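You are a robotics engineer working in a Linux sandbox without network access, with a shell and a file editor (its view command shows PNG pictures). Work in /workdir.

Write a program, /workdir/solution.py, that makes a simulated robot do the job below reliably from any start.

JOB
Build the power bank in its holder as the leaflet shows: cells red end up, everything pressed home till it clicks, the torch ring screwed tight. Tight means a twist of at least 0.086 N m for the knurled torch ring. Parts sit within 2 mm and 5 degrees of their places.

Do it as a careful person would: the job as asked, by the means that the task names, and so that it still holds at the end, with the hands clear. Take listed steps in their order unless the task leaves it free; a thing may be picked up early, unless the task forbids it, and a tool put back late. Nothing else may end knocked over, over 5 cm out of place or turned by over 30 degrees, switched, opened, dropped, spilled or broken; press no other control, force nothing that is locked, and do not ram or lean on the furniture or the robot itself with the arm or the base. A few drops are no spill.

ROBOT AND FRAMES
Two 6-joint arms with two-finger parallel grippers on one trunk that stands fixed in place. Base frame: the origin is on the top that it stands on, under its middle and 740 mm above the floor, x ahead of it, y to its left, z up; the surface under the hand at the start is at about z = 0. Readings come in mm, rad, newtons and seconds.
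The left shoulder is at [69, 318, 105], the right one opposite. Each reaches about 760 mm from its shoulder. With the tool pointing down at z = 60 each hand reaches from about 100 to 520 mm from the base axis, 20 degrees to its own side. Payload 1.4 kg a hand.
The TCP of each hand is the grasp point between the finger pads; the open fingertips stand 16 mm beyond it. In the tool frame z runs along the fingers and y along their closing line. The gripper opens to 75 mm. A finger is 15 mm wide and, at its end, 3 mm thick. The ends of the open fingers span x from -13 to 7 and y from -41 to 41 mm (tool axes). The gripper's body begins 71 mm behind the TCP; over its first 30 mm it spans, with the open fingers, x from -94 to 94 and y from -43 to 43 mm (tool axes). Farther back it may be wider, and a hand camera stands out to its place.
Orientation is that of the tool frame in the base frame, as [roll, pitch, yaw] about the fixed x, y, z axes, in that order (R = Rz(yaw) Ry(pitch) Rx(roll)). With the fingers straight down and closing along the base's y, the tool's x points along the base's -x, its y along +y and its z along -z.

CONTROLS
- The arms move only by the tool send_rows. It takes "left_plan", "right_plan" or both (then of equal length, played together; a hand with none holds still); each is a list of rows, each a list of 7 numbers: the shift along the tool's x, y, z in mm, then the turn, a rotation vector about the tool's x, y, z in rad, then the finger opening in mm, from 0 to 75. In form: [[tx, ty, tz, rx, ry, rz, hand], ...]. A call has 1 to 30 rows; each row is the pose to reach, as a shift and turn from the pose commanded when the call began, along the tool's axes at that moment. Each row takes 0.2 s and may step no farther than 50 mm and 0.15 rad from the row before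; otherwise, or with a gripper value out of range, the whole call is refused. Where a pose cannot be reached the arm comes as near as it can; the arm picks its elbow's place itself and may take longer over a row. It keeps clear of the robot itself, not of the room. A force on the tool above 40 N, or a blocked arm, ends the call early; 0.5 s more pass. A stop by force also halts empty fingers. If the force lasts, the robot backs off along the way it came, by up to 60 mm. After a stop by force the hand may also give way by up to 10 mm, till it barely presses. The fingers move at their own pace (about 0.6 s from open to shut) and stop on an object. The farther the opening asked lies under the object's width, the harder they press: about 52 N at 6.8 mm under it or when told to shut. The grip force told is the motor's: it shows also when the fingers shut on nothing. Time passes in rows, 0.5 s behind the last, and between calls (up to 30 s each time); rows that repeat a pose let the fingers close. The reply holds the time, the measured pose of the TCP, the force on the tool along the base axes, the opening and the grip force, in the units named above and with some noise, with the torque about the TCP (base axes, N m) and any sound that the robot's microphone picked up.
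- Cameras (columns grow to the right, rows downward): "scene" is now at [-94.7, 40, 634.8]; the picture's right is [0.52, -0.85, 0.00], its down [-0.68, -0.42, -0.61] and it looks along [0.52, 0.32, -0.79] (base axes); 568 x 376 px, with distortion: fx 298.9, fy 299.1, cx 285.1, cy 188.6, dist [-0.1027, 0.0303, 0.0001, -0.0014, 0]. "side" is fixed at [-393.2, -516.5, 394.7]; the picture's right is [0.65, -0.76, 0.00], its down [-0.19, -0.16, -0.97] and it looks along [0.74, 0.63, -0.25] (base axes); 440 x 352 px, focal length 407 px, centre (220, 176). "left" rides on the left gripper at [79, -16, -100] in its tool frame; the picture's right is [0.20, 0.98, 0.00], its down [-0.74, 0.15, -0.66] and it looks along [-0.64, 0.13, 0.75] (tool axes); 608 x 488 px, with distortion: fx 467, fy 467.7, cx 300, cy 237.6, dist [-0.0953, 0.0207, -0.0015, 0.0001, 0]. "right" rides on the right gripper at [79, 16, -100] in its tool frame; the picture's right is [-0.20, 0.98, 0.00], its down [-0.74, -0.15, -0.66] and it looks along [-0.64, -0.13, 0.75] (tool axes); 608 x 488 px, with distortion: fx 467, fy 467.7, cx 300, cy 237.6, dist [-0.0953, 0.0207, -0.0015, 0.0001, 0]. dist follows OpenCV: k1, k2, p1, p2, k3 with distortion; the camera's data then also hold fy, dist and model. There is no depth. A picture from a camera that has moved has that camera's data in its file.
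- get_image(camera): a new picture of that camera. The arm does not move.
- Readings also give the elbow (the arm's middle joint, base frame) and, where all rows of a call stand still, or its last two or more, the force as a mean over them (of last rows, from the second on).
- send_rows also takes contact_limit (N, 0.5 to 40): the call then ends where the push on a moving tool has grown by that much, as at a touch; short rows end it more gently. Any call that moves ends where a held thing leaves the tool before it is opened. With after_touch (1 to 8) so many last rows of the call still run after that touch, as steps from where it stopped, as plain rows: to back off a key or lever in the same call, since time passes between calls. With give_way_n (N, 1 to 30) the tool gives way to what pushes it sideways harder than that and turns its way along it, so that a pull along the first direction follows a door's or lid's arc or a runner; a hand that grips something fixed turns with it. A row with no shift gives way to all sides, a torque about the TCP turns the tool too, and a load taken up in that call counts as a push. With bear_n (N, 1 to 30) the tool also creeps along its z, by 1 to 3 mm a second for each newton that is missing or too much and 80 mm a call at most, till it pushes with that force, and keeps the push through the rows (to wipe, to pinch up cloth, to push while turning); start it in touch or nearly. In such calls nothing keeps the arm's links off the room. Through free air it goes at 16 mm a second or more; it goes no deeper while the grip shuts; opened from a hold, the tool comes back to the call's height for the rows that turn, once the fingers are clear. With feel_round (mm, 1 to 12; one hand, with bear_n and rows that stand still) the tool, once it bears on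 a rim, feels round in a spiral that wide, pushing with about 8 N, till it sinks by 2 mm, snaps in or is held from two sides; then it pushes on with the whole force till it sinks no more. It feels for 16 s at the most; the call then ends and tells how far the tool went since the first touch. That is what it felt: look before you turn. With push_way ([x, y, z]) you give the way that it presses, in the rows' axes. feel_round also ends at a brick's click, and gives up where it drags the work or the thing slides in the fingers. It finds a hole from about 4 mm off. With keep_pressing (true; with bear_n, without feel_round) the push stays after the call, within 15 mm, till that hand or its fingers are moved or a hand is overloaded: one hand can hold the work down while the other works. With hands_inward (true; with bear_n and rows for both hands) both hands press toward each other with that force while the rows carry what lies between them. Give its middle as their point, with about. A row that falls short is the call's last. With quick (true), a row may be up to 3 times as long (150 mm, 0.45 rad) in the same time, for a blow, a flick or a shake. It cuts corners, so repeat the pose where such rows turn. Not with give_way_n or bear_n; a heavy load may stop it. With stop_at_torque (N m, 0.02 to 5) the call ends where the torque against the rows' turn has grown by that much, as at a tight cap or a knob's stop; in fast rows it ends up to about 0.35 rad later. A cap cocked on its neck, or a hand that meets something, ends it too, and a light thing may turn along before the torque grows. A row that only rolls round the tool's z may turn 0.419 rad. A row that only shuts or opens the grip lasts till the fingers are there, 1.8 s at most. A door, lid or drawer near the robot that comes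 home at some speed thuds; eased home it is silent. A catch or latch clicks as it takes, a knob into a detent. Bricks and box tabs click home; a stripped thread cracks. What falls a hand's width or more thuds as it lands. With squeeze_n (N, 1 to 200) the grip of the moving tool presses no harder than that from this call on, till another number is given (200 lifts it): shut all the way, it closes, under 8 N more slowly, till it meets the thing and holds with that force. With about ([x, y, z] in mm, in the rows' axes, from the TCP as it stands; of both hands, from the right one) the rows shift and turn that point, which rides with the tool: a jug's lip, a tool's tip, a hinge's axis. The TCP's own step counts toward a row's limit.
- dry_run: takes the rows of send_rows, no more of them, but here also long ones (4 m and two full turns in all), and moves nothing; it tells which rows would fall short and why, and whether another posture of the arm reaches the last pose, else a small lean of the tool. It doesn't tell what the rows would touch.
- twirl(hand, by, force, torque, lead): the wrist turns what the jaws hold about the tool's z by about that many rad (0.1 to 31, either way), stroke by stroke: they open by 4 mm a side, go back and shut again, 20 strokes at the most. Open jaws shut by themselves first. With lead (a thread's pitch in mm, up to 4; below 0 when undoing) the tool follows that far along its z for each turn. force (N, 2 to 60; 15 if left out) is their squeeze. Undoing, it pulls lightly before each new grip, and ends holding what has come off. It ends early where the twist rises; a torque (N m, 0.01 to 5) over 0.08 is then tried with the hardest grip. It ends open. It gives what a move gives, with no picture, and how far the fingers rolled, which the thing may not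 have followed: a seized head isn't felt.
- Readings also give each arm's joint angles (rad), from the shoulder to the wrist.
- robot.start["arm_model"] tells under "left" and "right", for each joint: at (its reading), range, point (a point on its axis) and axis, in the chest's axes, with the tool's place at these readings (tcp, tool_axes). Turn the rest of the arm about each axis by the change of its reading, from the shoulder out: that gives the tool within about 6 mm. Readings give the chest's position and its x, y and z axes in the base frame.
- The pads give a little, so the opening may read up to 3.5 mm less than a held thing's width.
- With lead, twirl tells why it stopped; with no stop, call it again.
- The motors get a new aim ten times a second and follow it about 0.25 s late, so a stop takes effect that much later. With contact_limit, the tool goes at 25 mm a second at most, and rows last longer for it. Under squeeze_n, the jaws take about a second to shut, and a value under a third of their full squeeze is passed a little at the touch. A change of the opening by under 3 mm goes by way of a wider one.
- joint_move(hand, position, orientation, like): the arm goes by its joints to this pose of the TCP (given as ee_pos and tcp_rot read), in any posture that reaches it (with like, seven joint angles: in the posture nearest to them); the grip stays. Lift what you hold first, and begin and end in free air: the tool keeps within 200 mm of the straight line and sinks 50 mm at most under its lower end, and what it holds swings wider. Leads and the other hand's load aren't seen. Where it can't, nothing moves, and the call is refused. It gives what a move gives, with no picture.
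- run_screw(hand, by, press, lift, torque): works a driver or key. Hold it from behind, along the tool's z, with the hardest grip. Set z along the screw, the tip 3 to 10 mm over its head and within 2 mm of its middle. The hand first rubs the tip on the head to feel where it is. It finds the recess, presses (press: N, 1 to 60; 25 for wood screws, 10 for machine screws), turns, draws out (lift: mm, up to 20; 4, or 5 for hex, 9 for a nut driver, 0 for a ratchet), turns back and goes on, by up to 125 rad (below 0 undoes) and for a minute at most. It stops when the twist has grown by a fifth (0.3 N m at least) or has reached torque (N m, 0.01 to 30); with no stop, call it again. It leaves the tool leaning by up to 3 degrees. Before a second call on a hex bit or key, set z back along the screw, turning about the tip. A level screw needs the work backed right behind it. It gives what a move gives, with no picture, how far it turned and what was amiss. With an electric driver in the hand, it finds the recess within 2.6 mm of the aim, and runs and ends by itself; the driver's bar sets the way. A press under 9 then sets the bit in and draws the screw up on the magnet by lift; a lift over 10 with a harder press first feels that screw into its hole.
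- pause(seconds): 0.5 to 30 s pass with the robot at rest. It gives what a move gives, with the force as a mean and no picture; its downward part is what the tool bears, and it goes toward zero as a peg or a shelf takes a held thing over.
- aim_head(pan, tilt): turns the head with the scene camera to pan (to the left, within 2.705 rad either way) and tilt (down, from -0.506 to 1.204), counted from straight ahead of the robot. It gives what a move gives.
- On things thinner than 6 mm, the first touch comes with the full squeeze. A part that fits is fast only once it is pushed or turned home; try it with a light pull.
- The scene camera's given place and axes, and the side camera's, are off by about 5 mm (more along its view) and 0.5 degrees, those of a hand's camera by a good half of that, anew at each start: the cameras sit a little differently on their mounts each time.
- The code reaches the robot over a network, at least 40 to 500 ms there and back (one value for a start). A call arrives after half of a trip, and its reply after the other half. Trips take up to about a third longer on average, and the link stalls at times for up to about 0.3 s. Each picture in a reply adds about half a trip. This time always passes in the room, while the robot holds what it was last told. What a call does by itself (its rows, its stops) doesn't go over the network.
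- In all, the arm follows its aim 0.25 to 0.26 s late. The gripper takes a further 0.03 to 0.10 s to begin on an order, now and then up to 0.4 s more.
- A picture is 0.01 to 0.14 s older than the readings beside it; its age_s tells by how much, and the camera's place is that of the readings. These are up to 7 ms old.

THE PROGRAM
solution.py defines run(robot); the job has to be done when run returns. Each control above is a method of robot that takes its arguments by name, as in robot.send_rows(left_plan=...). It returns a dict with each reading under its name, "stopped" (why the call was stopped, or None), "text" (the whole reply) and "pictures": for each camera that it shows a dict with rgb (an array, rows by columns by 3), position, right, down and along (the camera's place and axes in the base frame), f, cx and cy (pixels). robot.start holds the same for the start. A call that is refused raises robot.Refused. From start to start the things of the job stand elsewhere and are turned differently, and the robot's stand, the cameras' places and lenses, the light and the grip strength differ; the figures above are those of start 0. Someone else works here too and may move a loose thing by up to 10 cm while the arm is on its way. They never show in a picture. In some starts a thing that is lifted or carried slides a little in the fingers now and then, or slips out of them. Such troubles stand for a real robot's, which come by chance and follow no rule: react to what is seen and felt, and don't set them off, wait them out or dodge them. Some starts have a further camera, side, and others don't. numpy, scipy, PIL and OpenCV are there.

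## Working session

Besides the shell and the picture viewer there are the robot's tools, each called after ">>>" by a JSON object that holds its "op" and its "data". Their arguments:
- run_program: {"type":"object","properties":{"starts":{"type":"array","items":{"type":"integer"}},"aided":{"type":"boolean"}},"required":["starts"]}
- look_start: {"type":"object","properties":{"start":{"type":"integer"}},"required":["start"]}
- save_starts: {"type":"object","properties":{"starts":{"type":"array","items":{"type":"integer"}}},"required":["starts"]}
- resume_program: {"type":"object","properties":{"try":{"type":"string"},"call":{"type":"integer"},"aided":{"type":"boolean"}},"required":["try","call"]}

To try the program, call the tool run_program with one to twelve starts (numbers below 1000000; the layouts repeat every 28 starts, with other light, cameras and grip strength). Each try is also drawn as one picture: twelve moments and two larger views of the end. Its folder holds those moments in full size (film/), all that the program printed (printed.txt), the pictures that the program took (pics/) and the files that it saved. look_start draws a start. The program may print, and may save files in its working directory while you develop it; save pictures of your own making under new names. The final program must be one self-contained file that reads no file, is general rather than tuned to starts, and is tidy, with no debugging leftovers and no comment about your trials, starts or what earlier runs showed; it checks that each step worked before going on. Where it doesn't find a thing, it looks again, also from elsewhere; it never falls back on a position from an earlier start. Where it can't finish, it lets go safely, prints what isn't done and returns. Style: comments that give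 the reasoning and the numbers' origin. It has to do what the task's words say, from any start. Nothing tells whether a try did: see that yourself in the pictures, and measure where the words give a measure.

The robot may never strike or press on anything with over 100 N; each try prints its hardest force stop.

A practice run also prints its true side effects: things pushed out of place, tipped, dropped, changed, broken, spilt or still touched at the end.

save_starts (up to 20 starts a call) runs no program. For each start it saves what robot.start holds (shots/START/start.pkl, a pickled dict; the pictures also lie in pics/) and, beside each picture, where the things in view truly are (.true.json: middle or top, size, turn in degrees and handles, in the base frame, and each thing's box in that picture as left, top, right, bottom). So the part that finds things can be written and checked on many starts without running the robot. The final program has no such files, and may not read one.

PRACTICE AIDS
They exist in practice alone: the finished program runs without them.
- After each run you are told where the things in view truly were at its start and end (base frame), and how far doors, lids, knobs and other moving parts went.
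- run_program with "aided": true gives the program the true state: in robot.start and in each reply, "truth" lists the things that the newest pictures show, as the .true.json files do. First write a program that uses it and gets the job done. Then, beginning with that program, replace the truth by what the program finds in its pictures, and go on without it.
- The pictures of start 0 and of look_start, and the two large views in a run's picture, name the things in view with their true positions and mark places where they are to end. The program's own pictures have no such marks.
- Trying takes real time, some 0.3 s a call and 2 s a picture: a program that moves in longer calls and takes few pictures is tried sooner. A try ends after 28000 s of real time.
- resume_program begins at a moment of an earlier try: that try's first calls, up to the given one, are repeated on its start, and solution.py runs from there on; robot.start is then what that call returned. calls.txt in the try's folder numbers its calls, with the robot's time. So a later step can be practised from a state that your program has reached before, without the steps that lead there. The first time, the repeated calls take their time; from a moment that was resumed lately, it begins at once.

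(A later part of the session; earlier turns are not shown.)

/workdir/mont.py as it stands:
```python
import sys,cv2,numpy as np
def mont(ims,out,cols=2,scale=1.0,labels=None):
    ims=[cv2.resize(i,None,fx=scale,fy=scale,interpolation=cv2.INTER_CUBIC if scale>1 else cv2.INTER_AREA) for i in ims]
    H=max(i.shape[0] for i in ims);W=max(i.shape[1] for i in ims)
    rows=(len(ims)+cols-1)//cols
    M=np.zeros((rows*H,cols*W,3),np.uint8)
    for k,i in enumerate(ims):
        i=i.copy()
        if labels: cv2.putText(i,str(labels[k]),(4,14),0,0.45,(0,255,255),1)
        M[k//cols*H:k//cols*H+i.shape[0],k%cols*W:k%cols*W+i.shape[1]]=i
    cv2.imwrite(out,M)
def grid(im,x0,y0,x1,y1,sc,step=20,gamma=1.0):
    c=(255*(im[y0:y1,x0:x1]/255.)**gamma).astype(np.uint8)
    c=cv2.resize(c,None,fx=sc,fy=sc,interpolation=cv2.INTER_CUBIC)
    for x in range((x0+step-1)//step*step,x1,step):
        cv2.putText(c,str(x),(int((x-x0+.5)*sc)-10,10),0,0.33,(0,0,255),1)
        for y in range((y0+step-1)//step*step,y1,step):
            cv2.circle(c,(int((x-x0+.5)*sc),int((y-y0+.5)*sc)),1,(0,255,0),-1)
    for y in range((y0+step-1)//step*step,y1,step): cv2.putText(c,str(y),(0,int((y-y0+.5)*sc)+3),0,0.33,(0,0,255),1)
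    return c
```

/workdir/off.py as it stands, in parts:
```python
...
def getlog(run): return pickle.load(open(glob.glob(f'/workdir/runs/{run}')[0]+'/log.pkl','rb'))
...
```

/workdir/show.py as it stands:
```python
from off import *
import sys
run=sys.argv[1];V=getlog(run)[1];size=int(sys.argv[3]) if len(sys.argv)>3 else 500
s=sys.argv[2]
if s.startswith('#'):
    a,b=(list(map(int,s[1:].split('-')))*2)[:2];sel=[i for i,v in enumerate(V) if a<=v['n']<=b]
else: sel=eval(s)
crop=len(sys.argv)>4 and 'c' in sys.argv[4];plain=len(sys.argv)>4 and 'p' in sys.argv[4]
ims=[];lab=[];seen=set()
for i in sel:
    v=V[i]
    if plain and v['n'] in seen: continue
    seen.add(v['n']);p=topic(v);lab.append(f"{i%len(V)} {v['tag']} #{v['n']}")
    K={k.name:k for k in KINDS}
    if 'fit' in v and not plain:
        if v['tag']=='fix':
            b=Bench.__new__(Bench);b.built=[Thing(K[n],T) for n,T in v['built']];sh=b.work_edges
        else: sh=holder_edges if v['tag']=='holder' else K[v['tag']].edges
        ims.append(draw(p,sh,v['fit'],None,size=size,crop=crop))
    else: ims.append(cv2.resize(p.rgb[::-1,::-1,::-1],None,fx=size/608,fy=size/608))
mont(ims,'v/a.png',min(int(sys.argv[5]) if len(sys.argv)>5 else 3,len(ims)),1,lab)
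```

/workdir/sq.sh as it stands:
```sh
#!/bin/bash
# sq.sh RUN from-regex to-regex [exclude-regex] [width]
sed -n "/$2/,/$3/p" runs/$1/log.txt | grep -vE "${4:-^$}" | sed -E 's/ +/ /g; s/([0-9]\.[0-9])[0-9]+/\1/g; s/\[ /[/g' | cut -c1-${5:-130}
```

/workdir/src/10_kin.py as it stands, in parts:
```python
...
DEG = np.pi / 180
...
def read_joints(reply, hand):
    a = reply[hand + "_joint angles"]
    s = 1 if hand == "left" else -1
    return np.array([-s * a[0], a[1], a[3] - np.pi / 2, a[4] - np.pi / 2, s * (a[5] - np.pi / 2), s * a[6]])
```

View /workdir/v/a.png

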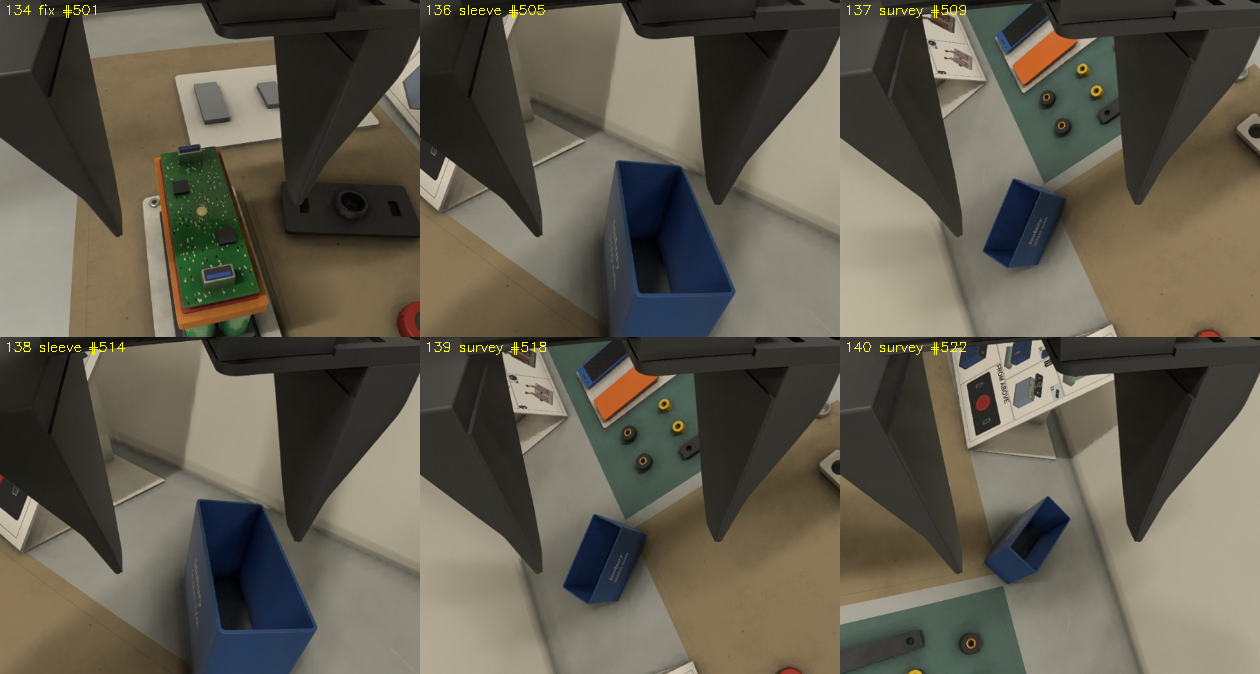

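```bash
cd /workdir && for r in 028_start3 028_start33 026_start3; do echo $r; ./sq.sh $r "=== torch" "^end" | grep -E "entered|TROUBLE|turned|measure|grip" | sed -E 's/entered \[(\S+ \S+ \S+).*/(\1)/; s/TROUBLE.*/\nT/' | tr '\n' ' '; echo; done; ./sq.sh 028_start33 "=== sleeve" "=== torch" "^ *#|fix|lined|held"
```

```text
028_start3
 grip 3.8 left [0. 0. 2.7 0. 10. 0. ] 48.0 q [10.1 32.9 0.0 -21.5 -9.7 46.7]  (-0.7 0.4 2.1)  (-0.6 0.4 2.2)  (0.8 -0.1 2.0)  (-1.2 -0.2 -0.6)  (-0.8 1.1 2.0)  (-0.8 -0.8 1.8)  (1.3 0.2 1.6)  (-2.5 -0.1 1.4)  T  grip 1.7 left [0. 0. 4.2 0. -10. 0. ] 48.0 q [13.2 -16.8 53.1 -35.6 6.6 58.7]  (-0.0 -0.3 -1.4)  (0.0 0.7 -1.2)  (1.3 0.2 1.4)  (-0.7 0.0 1.2)  (0.3 1.1 2.2)  (-0.3 -1.4 1.9)  (2.1 -0.6 2.1)  (-1.9 -0.4 1.2)  T  grip 1.8 left [0. 0. 4.2 0. -10. 0. ] 48.0 q [13.8 -15.7 52.4 -33.4 7.5 73.2 ]  (-0.3 0.1 1.4)  (0.2 0.1 -1.1)  (1.1 -0.5 1.8)  (-0.4 0.1 1.0)  (0.0 0.6 1.4)  (-0.1 -1.5 1.8)  (2.4 0.0 1.9)  (-2.6 -0.2 0.9)  T  grip 1.8 left [0. 0. 4.2 0. -10. 0. ] 48.0 q [13.6 -15.9 52.5 -33.5 7.5 73.4]  (0.1 0.5 1.2)  (0.0 0.2 -1.3)  (1.5 -0.0 1.8)  (-0.7 0.1 1.3)  (0.1 1.2 1.5)  (-0.2 -1.6 2.1)  (1.4 0.0 2.0)  (-1.5 0.3 1.4)  T  grip 1.7 left [0. 0. 4.2 0. -10. 0. ] 48.0 q [13.4 -17.1 53.3 -36.1 6.6 58.5 ]  (-0.0 -0.2 -1.2)  (0.4 -0.5 -1.0)  (0.7 -0.0 2.1)  (-0.2 -0.4 0.6)  (-0.4 1.5 1.6)  (-0.1 -1.1 1.6)  (1.6 -0.2 2.1)  (-1.8 0.2 1.2)  T 
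028_start33
 grip 0.7 left [0. 0. 3.5 0. 0. 0. ] 48.0 q [7.2 48.2 -30.4 -22.2 1.3 -97.2]  (-0.0 -0.3 1.0)  (-0.5 -0.9 -0.9)  (1.0 0.1 1.3)  (-1.0 0.2 1.8)  (-0.1 0.6 1.5)  (0.0 -1.3 -0.6)  (2.1 -0.1 1.6)  (-2.2 0.1 1.2)  T  grip 0.5 left [0. 0. 3.5 0. 0. 0. ] 48.0 q [53.8 -6.7 45.2 -41.8 0.6 51.3]  (0.3 -0.2 -2.1)  measure torch ring 0.8 [-0.5 -0.7 1.2 0.3 0.2 0.0] []  turned 12 [0.0 0.0] [0.5 -0.7 0.5 0.0 0.6 -0.0] [0.0, 0.0, 0.0] 31.9  measure torch ring 0.8 [-0.2 -1.0 -0.3 0.2 0.5 -0.0] []  turned 12 [0.0 0.0] [-0.0 -0.1 0.5 0.0 0.3 -0.1] [-0.0, 0.0, 0.0] 31.8  measure torch ring 0.8 [0.0 -0.9 -1.2 -0.1 0.2 0.0] []  turned 12 [0.0 0.0] [0.9 0.0 -0.7 0.1 0.5 -0.0] [0.0, 0.0, 0.0] 31.6  measure torch ring 0.8 [-0.1 -0.9 -0.4 0.2 0.4 0.1] []  turned 12 [-0. 0.0] [0.3 -0.2 -0.1 0.1 0.5 0.1] [-0.0, 0.0, -0.0] 31.5  measure torch ring 0.8 [-0.0 -0.8 -1.0 0.0 0.3 0.0] []  turned 12 [0.0 0.0] [0.4 -0.1 0.3 0.1 0.4 -0.2] [-0.0, 0.0, 0.0] 31.6  measure torch ring 0.8 [-0.0 -0.7 -0.8 0.5 0.4 0. ] []  turned 12 [0.0 0.0] [0.7 -0.3 0.4 0.2 0.3 -0.1] [0.0, -0.0, 0.1] 31.4  measure torch ring 0.8 [0.0 -0.8 -0.6 0.3 0.3 -0. ] []  turned 15 [0.2 0.1] [-0.1 -0.3 1.2 0.0 -0.0 -0.9] [-0.0, 0.0, 0.1] 31.0  measure torch ring 0.8 [0.0 -0.7 -0.2 0.3 0.2 -0.0] []  turned 18 [0.0 0.0] [0.3 0.1 1.1 0.1 0.2 -0.1] [0.0, -0.0, 0.0] 31.3  measure torch ring 0.9 [-0.0 -0.9 0.3 0.2 0.3 0.0] []  turned 21 [0.1 0.1] [-0.0 0.2 1.8 0.0 0.1 -0.6] [-0.0, -0.0, 0.0] 31.4  measure torch ring 0.8 [-0.0 -0.8 -0.1 0.4 0.4 -0.0] []  turned 24 [0.2 -0.0] [-16.8 -0.2 2.1 0.3 -4.0 1.0] [-0.0, 0.0, -0.0] 8.8  measure torch ring 0.9 [-0.1 -0.8 0.4 0.6 0.6 -0.0] []  # 808 send_rows {'stopped': 'stopped in row 17 (left hand): the held thing left the tool; the commanded pose is now the measured   T  T 
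026_start3
 grip 3.7 left [0. 0. 2.8 0. 10. 0. ] 48.0 q [10.2 33.1 -0.3 -21.0 -9.6 46.6]  (-0.5 -1.3 -1.6)  (0.9 -0.3 -1.0)  (1.2 -0.4 -0.8)  (-1.4 -0.1 -1.4)  (0.1 0. -4.2)  turned [-1.1 0.3 4.5 0.0 0.3 0.2] short [-0.0 -0.0 -0.1 -0.1 -0.0 -0.1] [0.0, -0.0, 0.0] 32.1 7.2 False call 255  turned [-1.2 0.1 3.5 -0.2 0.1 -84.8] short [-0.0 0.0 -0.3 0.0 0.1 -0.0] [0.0, -0.0, 0.0] 32.1 7.0 False call 256  turned [-0. 0.5 3.3 0.0 0.4 0.3] short [-0.1 -0.4 0.1 -0.1 -0.0 -0.2] [0.0, 0.0, 0.0] 32.5 5.2 False call 264  turned [-0.5 -2.3 1.0 -0.4 -0.2 -84.9] short [0.1 -0.0 -0.6 0.6 0.5 -0.2] [-0.0, -0.0, 0.0] 31.7 5.0 False call 265  turned [-1.7 0.8 3.8 0.5 0.4 0.2] short [0.0 -0.0 -0.0 -0.3 -0.5 -0.3] [-0.0, -0.0, 0.0] 32.1 7.1 False call 274  turned [-1.4 1.1 3. -0.1 0.2 -84.5] short [-0.1 -0.0 -0.1 -0.1 -0.0 -0.3] [-0.0, -0.1, -0.0] 32.1 6.8 False call 275  turned [-1.0 1.0 3.4 0.5 0.3 0.1] short [0.1 -0.1 0.1 -0.3 -0.5 -0.2] [-0.0, 0.0, -0.0] 32.1 5.8 False call 284  turned [-1.2 1.1 1.7 -0.2 0.3 -84.3] short [-0.2 -0.1 -0.1 -0.0 0.0 -0.4] [0.0, -0.1, -0.0] 31.9 5.0 False call 285  turned [-0.7 0.2 1.7 0.1 0.3 0.2] short [0.0 -0.1 -0.0 -0.1 -0.2 -0.2] [0.0, 0.0, 0.0] 31.7 6.2 False call 293  turned [-1.2 0.1 0.6 -0.3 0.2 -84.9] short [-0.0 -0.0 -0.2 0.0 0.1 0.0] [0.0, 0.0, 0.0] 31.3 5.8 False call 294  turned [-1.0 -0.0 1.3 0.0 0.5 0.0] short [0.0 -0.3 0.2 -0.4 -0.0 -0.1] [0.0, -0.0, 0.0] 32.6 4.5 False call 301  turned [-1.1 0. 0.1 -0.0 0.0 -84.7] short [0.0 0.1 -0.4 0.2 0.0 -0.3 ] [0.0, 0.0, 0.0] 32.6 6.0 False call 302  turned [0.8 0.4 0.2 -0. 0.1 0.6] short [-0.1 -0.3 0.2 -0.0 0. -0.5] [-0.0, 0.0, 0.1] 31.0 11.9 False call 309  turned [-0.5 -2.5 -2.8 -0.8 -0.4 -83.6] short [-0.0 -0.2 -0.3 0.5 0.8 -1.2] [0.0, -0.1, 0.1] 32.3 11.2 False call 310  turned [1.1 0.6 -1.9 0.3 0.0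 1.4] short [-0.1 -0.3 -0.2 0.4 -0.3 -1.3] [0.0, 0.0, 0.2] 31.6 19.0 False call 317  turned [-0.4 0.6 -2.9 -0.2 -0.1 -83.2] short [-0.3 -0.1 -0.5 0.7 0.2 -1.4 ] [0.1, -0.0, 0.2] 31.7 18.2 False call 318 
=== sleeve t 841.3 call 521
 inspect True [506.0 125.4 0.4 0.6 -0.1 110.0] moved [1.6 -0.7 0.8] things 6
 grip 2.7 left [0. 0. 35.7 0. -10. 0. ] 75.0 q [-21.8 52.8 -48.0 -15.7 -6.5 -47.4]
 close 1.0 56 [4.9 3.5 3.5 0.2 -0.9 -0.1]
 at [-3.1 2. -3.0 0.1 -0.1 0.0]
 entered [0.5 1.5 -6.1 1.5 0.4 0.1] False
 entered [0.5 -1.2 -0.9 -1.0 0.3 0.0] False
 MISSED
 entered [0.8 -2.2 -2.4 -0.1 -0.2 0.1] False
 pushed 14 [-0.2 -1.4 1.5 -0.2 -0.0 0.0] False
 pushed 21.0 [0.0 -2.1 0.1 -0.4 -0.1 -0.1] True
 measure sleeve 0.9 [0.4 -0.2 -1.0 0.0 1.0 0.9] []
=== cover t 932.8 call 571
 inspect True [417.9 474.9 -2.2 -0.1 0.3 80.0] moved [-0.9 1.3 -3.1] things 5
 grip 0.2 left [0. 0. 6. 0. 0. 0.] 69.0 q [31.8 37.2 -11.8 -29.5 0.4 48.4]
 close 0.9 111 [-2.6 0.5 0.1 -0.0 0.2 -0.4]
 at [-0.0 0.1 -0.8 0.0 0.0 0.1]
 entered [-0.5 1.4 -0.4 0.7 0.6 0.1] False
 MISSED
 entered [0.8 0. -2.0 0.4 -0.0 0.1] False
 pushed 16 [0.8 -0.9 -0.5 0.1 -0.0 -0.1] True
 measure cover 0.8 [-0.0 -0.5 -0.3 -0.3 0.4 -0.0] []
=== reflector t 992.9 call 609
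 inspect True [386.9 135.5 -1.0 -0.2 0.0 -0. ] moved [0. 0. 0.] things 4
 grip 0.4 left [0. 0. 4.5 0. 0. 0. ] 36.0 q [-26.1 33.5 -5.8 -32.1 0.1 -3.7 ]
 close 0.6 42 [-1.5 -0.3 1.5 -0.4 0.0 0.0]
 table -10 -0.5 -0.0
 at [-0.3 0. 0.2 -0.0 0.0 -0.0]
 entered [-0.1 -0.6 -3.3 1.0 0.2 0.1] False
 measure reflector 0.7 [0.5 -0.2 -0.1 0.3 0.1 0. ] [([315.0, 430.0, 103.0], -85.0, 0)]
=== torch ring t 1037.4 call 637
```

```bash
cd /workdir && sed -n '/turned 12/,$p' runs/028_start33/log.txt | grep -E "turned|lined|#" | cut -c1-170 | head -30; python3 show.py 028_start33 "#770-825" 330 p 4
```

```text
  turned 12 [0.02 0.06] [ 0.56 -0.74  0.54  0.09  0.63 -0.07] [0.0, 0.0, 0.09] 31.9
 lined 1 [0.42 0.57 0.  ]
  turned 12 [0.01 0.06] [-0.09 -0.13  0.56  0.06  0.32 -0.14] [-0.02, 0.02, 0.05] 31.8
 lined 1 [-0.18  0.81 -0.34]
  turned 12 [0.02 0.03] [ 0.91  0.02 -0.72  0.11  0.55 -0.02] [0.0, 0.03, 0.04] 31.6
 lined 0 [0.74 0.6  0.04]
  turned 12 [-0.    0.02] [ 0.39 -0.2  -0.14  0.13  0.55  0.11] [-0.01, 0.01, -0.02] 31.5
 lined 0 [0.53 0.53 0.04]
  turned 12 [0.04 0.06] [ 0.45 -0.12  0.36  0.16  0.43 -0.21] [-0.02, 0.01, 0.05] 31.6
 lined 0 [-0.45 -0.34 -0.01]
  turned 12 [0.01 0.03] [ 0.73 -0.31  0.45  0.22  0.33 -0.15] [0.09, -0.03, 0.1] 31.4
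 lined 0 [-0.44  0.23 -0.01]
  turned 15 [0.21 0.17] [-0.16 -0.38  1.2   0.07 -0.03 -0.97] [-0.01, 0.06, 0.12] 31.0
 lined 0 [-0.48  0.25  0.08]
  turned 18 [0.08 0.03] [ 0.39  0.17  1.15  0.16  0.25 -0.15] [0.05, -0.03, 0.07] 31.3
 lined 0 [ 0.59 -0.36 -0.05]
  turned 21 [0.12 0.12] [-0.02  0.2   1.8   0.06  0.15 -0.64] [-0.04, -0.02, 0.07] 31.4
 lined 0 [-0.48 -0.11  0.19]
  turned 24 [ 0.21 -0.01] [-16.88  -0.26   2.11   0.37  -4.02   1.09] [-0.06, 0.08, -0.05] 8.8
 lined 0 [-0.1   0.04  0.33]
   # 808 send_rows {'stopped': 'stopped in row 17 (left hand): the held thing left the tool; the commanded pose is now the measured one', 'stopped in row 17 (left hand)':
```

View /workdir/v/a.png

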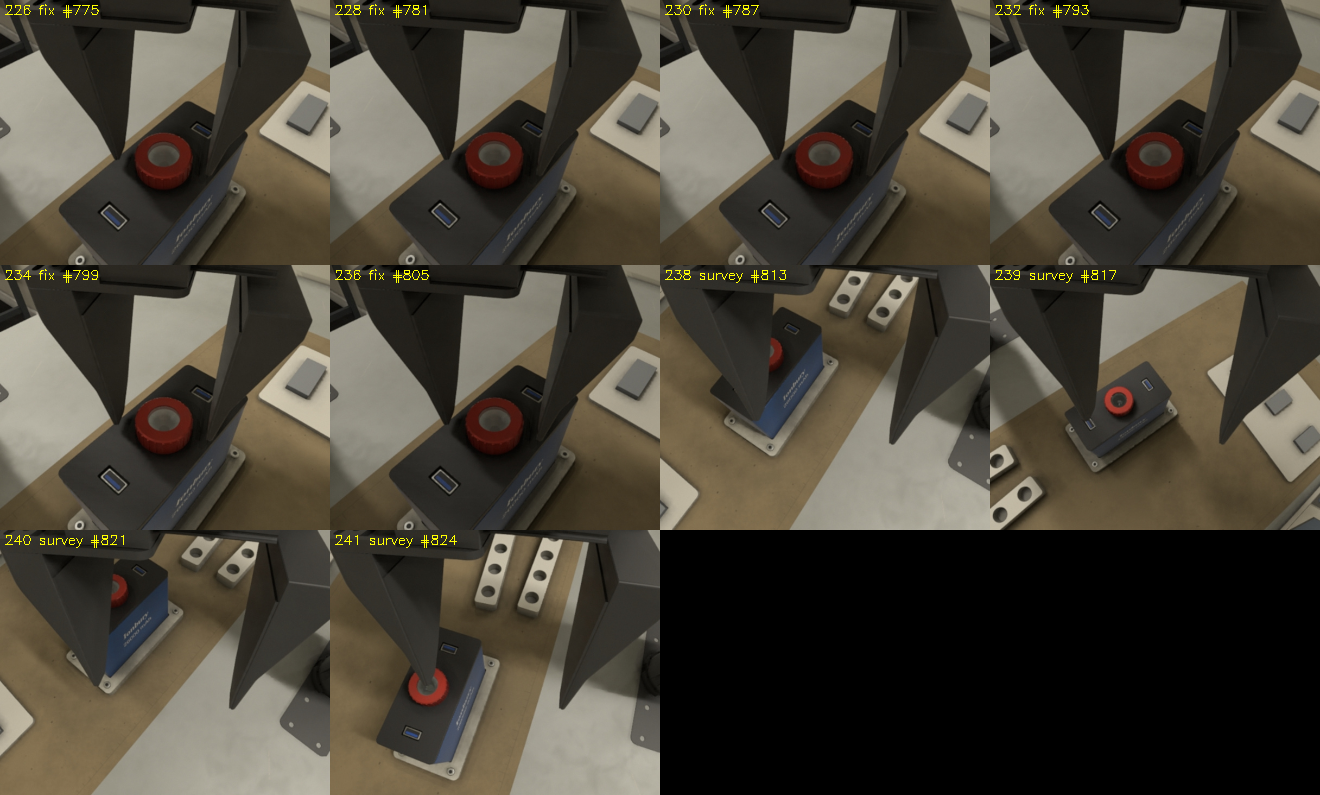

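```bash
cd /workdir && python3 - <<'E'
from off import *
L,V=getlog('028_start33')
for n,name,k,r in L:
    if n in(775,805,813): print(n,name,[t['name'] for t in r.get('truth',[])])
    if 770<n<810 and name=='send_rows': print(n,k,r['clock'],read_joints(r,'left')[3:]/DEG,r['left_wrist_torque'],r['left_grip_width'],r['left_finger_force'],r['left_ft_force'])
import collections
print(collections.Counter(t['name'] for l in L for t in l[3].get('truth',[])))
E
cat dev/s2.py; cat dev/s1.py
```

```text
771 {} 1301.1 [-18.38   0.99  -0.69] [-0.06, -0.02, 0.06] 31.8 7.1 [-0.5, 0.4, -0.2]
772 {} 1305.6 [-19.18   1.27 -81.19] [-0.02, 0.01, 0.05] 31.6 11.4 [1.7, 0.6, 1.1]
773 {} 1306.8 [-19.18   1.27 -81.19] [0.06, -0.01, 0.06] 50.0 0.0 [1.3, 0.9, -0.1]
774 {} 1313.3 [-19.3    0.81  79.98] [-0.02, 0.03, -0.13] 50.0 0.0 [4.2, 3.2, 2.6]
775 get_image ['blue contact plate', 'red contact plate', 'torch reflector', 'grey cell spacer', 'lithium cell', 'lithium cell', 'lithium cell', 'lithium cell', 'lithium cell', 'lithium cell', 'lithium cell', 'lithium cell', 'lithium cell', 'lithium cell', 'orange cell spacer', 'power bank board']
776 {'squeeze_n': 12} 1316.2 [-19.3    0.81  79.98] [-0.06, 0.11, 0.01] 31.3 15.8 [3.1, 2.6, 1.3]
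777 {} 1320.3 [-18.49   0.81  -0.8 ] [-0.04, -0.03, 0.01] 31.3 16.2 [-1.8, -0.9, -0.4]
778 {} 1324.3 [-19.3    1.21 -81.3 ] [0.09, -0.03, 0.1] 31.4 14.6 [0.4, 0.2, 0.6]
779 {} 1325.4 [-19.41   1.27 -81.3 ] [0.06, 0.02, 0.03] 50.3 0.1 [1.1, 1.1, 1.1]
780 {} 1332.0 [-19.53   0.93  80.1 ] [-0.03, 0.01, -0.07] 50.3 0.0 [3.7, 3.3, 2.8]
782 {'squeeze_n': 15} 1334.7 [-19.58   0.81  79.98] [0.0, 0.1, -0.03] 31.3 11.9 [1.8, 0.6, 0.9]
783 {} 1338.8 [-18.32   0.99   0.29] [-0.07, 0.0, 0.16] 31.3 11.7 [0.2, 0.6, 1.8]
784 {} 1343.0 [-19.81   0.99 -80.5 ] [-0.01, 0.06, 0.12] 31.0 11.6 [1.4, -0.1, 0.1]
785 {} 1344.2 [-19.93   1.1  -80.67] [0.03, 0.04, 0.06] 50.1 0.0 [1.4, 0.8, 0.2]
786 {} 1350.7 [-19.58   0.81  79.93] [-0.05, 0.05, -0.05] 50.1 0.0 [0.9, 1.0, 1.1]
788 {'squeeze_n': 18} 1353.5 [-19.7    0.81  79.98] [0.0, 0.07, 0.03] 31.2 17.7 [2.7, 2.0, 2.0]
789 {} 1357.7 [-18.49   0.99  -0.52] [0.05, -0.07, 0.13] 31.3 16.5 [-1.9, -1.5, 0.7]
790 {} 1361.8 [-19.7    1.1  -81.42] [0.05, -0.03, 0.07] 31.3 16.3 [2.7, 0.1, 0.9]
791 {} 1362.9 [-19.81   1.1  -81.42] [0.1, 0.01, 0.08] 49.9 0.0 [2.4, 0.4, 2.0]
792 {} 1369.5 [-19.81   0.7   79.58] [-0.06, -0.01, -0.04] 49.9 0.1 [3.1, 2.5, 1.6]
794 {'squeeze_n': 21} 1372.1 [-19.93   0.7   79.81] [0.01, 0.06, -0.05] 31.4 17.7 [-1.1, -1.2, -0.2]
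795 {} 1376.3 [-18.78   0.99  -0.4 ] [0.03, 0.16, 0.14] 31.3 18.7 [1.6, 0.4, -0.1]
796 {} 1380.4 [-19.98   1.1  -81.02] [-0.04, -0.02, 0.07] 31.4 19.4 [0.9, 0.7, 0.7]
797 {} 1381.5 [-19.98   1.1  -81.02] [0.03, -0.01, 0.04] 50.3 0.2 [1.1, 1.1, 0.1]
798 {} 1388.1 [-19.81   0.81  79.58] [0.0, 0.05, -0.02] 50.3 0.0 [2.2, 2.1, 0.4]
800 {'squeeze_n': 24} 1390.5 [-19.81   0.81  79.58] [-0.04, 0.15, -0.04] 31.1 21.0 [3.5, 2.3, 1.2]
801 {} 1394.6 [-18.72   0.81   0.11] [0.01, 0.02, 0.18] 31.2 22.4 [-1.2, 0.3, 0.6]
802 {} 1398.7 [-19.93  -2.91 -81.7 ] [-0.06, 0.08, -0.05] 8.8 1.7 [1.1, -2.3, -0.4]
803 {} 1400.1 [-20.39  -0.1  -81.7 ] [-0.1, -0.08, 0.03] 50.3 0.0 [1.4, 0.2, 0.6]
804 {} 1406.5 [-19.81   0.81  79.58] [0.04, -0.02, -0.06] 50.3 0.0 [-0.4, -0.6, -1.3]
805 get_image ['blue contact plate', 'red contact plate', 'torch reflector', 'grey cell spacer', 'lithium cell', 'lithium cell', 'lithium cell', 'lithium cell', 'lithium cell', 'lithium cell', 'lithium cell', 'lithium cell', 'lithium cell', 'lithium cell', 'orange cell spacer', 'power bank board']
806 {'squeeze_n': 27} 1408.8 [-19.93   0.81  79.58] [-0.02, 0.05, -0.04] 31.5 22.3 [1.3, 0.4, -0.1]
807 {} 1413.0 [-18.78   0.81   0.29] [-0.01, 0.03, 0.23] 31.4 24.6 [0.6, 0.1, 1.5]
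808 {} 1417.0 [-20.33  -4.29 -81.47] [-0.13, -0.02, 0.05] 0.1 46.2 [4.0, 1.0, 2.1]
809 {} 1419.4 [-13.11  -3.71 -81.47] [-0.06, -0.04, 0.02] 0.1 45.8 [-1.4, -1.2, -1.4]
813 get_image ['blue contact plate', 'red contact plate', 'torch reflector', 'grey cell spacer', 'lithium cell', 'lithium cell', 'lithium cell', 'lithium cell', 'lithium cell', 'lithium cell', 'lithium cell', 'lithium cell', 'lithium cell', 'lithium cell', 'orange cell spacer', 'power bank board']
Counter({'lithium cell': 9730, 'blue contact plate': 973, 'red contact plate': 973, 'torch reflector': 973, 'grey cell spacer': 973, 'orange cell spacer': 973, 'power bank board': 973})
import re
def main(robot):
    b=Bench(robot);arm=b.arms[0];arm.learn_aim(15)
    b.arms[1].learn_aim(15);b.arms[1].travel(PARKED,95)
    def P(r,z,yaw,pitch,sw=0): return shift(60,300)@turn(2,sw*DEG)@shift(r,0,z)@turn(2,yaw*DEG)@turn(1,-pitch*DEG)@shift(z=16.6)@DOWN
    arm.travel(arm.joints(P(300,130,0,0)),95)
    def first(vals,poses,pre=()):
        ok=[(v,T) for v,T in zip(vals,poses) if arm.room(T)>.02]
        if not ok: return 'X'
        r=robot.r.dry_run(**arm.rows([arm.joints(T) for T in pre]+[arm.joints(T) for v,T in ok]))
        k=[k for k in r if 'fall short' in k]
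        if not k: return f'ok{ok[-1][0]}'
        s=str(r[k[0]]);n=int(re.search(r'\d+',s)[0])-1-len(pre);why.add(re.sub(r'[\d.]+','N',s)[:150]);return f'{ok[max(n,0)][0]}'+('b' if 'body' in s else 'i' if 'itself' in s else '?')
    why=set();R=range(260,39,-10)
    for pitch in(-15,0,15):
        for z in(4,60,120):
            print('pitch',pitch,'z',z,[first(R,[P(r,z,yaw,pitch) for r in R]) for yaw in(-130,-90,-60,-30,0,30,60,90,130)])
    S=range(-60,-150,-5)
    for z in(60,130):
        for r in(110,160,210,260,320):
            print('z',z,'r',r,[first(S,[P(r,z,yaw,0,s) for s in S],[P(r,z,yaw,0,s) for s in(0,-15,-30,-45)]) if arm.room(P(r,z,yaw,0))>.02 else 'X' for yaw in(-110,-60,0,60,110)])
    print(list(why)[:6])
def main(robot):
    b=Bench(robot);b.find_holder()
    for k,views in enumerate(b.overviews(b.zone(),b.arms,2)):
      for arm,q in views:
        try: b.travel(arm,q)
        except Trouble as t: log('TROUBLE',q/DEG,t);arm.learn_aim();continue
        keep(arm,arm.look(),'survey',first=k==0,holder=b.holder)
```

```bash
cd /workdir && for s in 29 33 3; do ./sq.sh 028_start$s "=== orange" "=== sleeve" "^ *#|fix|lined|held|measure cell|inspect|close| at |drag" 120 | tr '\n' '|'; echo; done
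```

```text
=== orange cell spacer t 793.3 call 416| grip 1.3 right [0. 0. 2.5 0. 0. 0. ] 60.0 q [16.9 27.9 4.4 -30.7 -0.4 69.9 ]| entered [-1.5 0.3 -2.8 0.2 0.6 0.0] False| pushed 14 [-0.9 0.0 1.3 0.1 0.3 0.2] True| measure orange cell spacer 0.9 [-0.2 -0.0 0.5 0.4 0.3 0.2] [([315.0, -70.0, 78.0], -90.0, 0)]|=== red contact plate t 842.5 call 446| grip 5.5 left [0. 0. -1.2 0. -10. 0. ] 54.0 q [-25.8 30.5 -3.4 -34.0 -10.2 -63.1]| entered [0.4 0.5 -2.7 0.7 0.2 -0.1] False| measure red contact plate 0.9 [-0.8 0.2 0.6 -0.4 0.6 0.5] [([315.0, -70.0, 81.0], -89.0, 0)]|=== board t 898.1 call 475| grip 2.1 right [0. 0. 1.5 0. 0. 0. ] 52.0 q [74.2 25.9 6.9 -31.3 -0.8 67.1]| entered [0.0 0.8 -2.2 1.3 -0.1 -0.2] True| pushed 14 [-0.3 0.7 0.2 1.3 -0.0 -0.2] True| measure board 0.9 [-0.2 -0.0 -0.1 0.9 0.6 -0.3] [([315.0, -70.0, 90.0], -90.0, 0)]|=== sleeve t 947.2 call 501|
=== orange cell spacer t 622.5 call 388| grip 0.2 left [0. 0. 2.5 0. 0. 0. ] 60.0 q [-16.5 21.5 12.4 -38.2 0.6 -70.5 ]| entered [-0.6 0.5 -3.8 0.7 0.6 -0.0] False| pushed 14 [-0.1 0.4 0.3 0.7 0.5 -0.0] True| measure orange cell spacer 1.0 [0.4 -0.2 -0.1 0.3 0.3 -0.2] [([315.0, 430.0, 78.0], 90.0, 0)]|=== red contact plate t 704.4 call 438| grip 3.6 left [0. 0. -0.4 0. -20. 0. ] 54.0 q [42.9 49.2 -35.3 -33.1 13.7 40.5]| entered [0.5 1.0 -3.7 0.7 0.3 0.0] False| measure red contact plate 0.9 [-0.1 0.2 0.2 -0.3 0.1 -0.1] [([315.0, 430.0, 81.0], -90.0, 0)]|=== board t 746.1 call 466| surveyed [1]| make way board| grip 13.2 left [40. 0. 11.4 35.9 -35.9 84.6] 25 q [44.1 55.8 -42.8 -52.4 -17.2 -17.0]| grip 0.1 left [0. 0. 1.5 0. 0. 0. ] 52.0 q [59.5 4.9 33.8 -42.8 0.3 31.6]| entered [0.3 0.1 -2.2 0.8 -0.3 -0.0] False| pushed 14 [0.2 0.4 -0.7 1.0 -0.2 0.1] True| measure board 0.8 [0.0 -0.1 -0.5 -1.2 -0.7 -0.0] [([315.0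, 430.0, 90.0], 90.0, 0)]|=== sleeve t 841.3 call 521|
=== orange cell spacer t 601.0 call 398| grip 0.8 left [0. 0. 2.5 0. 0. 0. ] 60.0 q [-19.9 37.7 -10.9 -22.2 -1.0 -57.0]| entered [0.3 0.5 -4.3 -1.0 -0.3 -0.0] False| pushed 14 [-0.2 0.7 -0.4 -0.5 -0.1 0.1] True| measure orange cell spacer 0.9 [0.1 0.0 0. -0.2 0.1 0.3] [([315.0, 330.0, 78.0], -90.0, 0)]|=== red contact plate t 664.7 call 440| grip 3.9 left [0. 0. -1.2 0. -10. 0. ] 54.0 q [31.9 44.3 -25.5 -19.3 6.3 54.2]| entered [-0.3 0.7 -2.1 1.3 0.7 0.0] False| measure red contact plate 0.9 [-0.2 0.2 1.3 -1.8 -0. -0.1] [([315.0, 330.0, 81.0], -90.0, 0)]|=== board t 703.2 call 468| grip 4.7 left [0. 0. 0.7 0. 10. 0. ] 52.0 q [57.1 2.9 40.3 -30.4 -8.2 22. ]| entered [-0.1 -0.0 -3.0 -0.8 0.0 0.2] True| pushed 14 [-0.4 -0.3 -0.2 -0.9 0.1 0.4] True| measure board 0.9 [-0.6 -0.0 0.2 -0.5 0.8 0.2] [([315.0, 330.0, 90.0], 91.0, 0)]|=== sleeve t 760.5 call 508|
```

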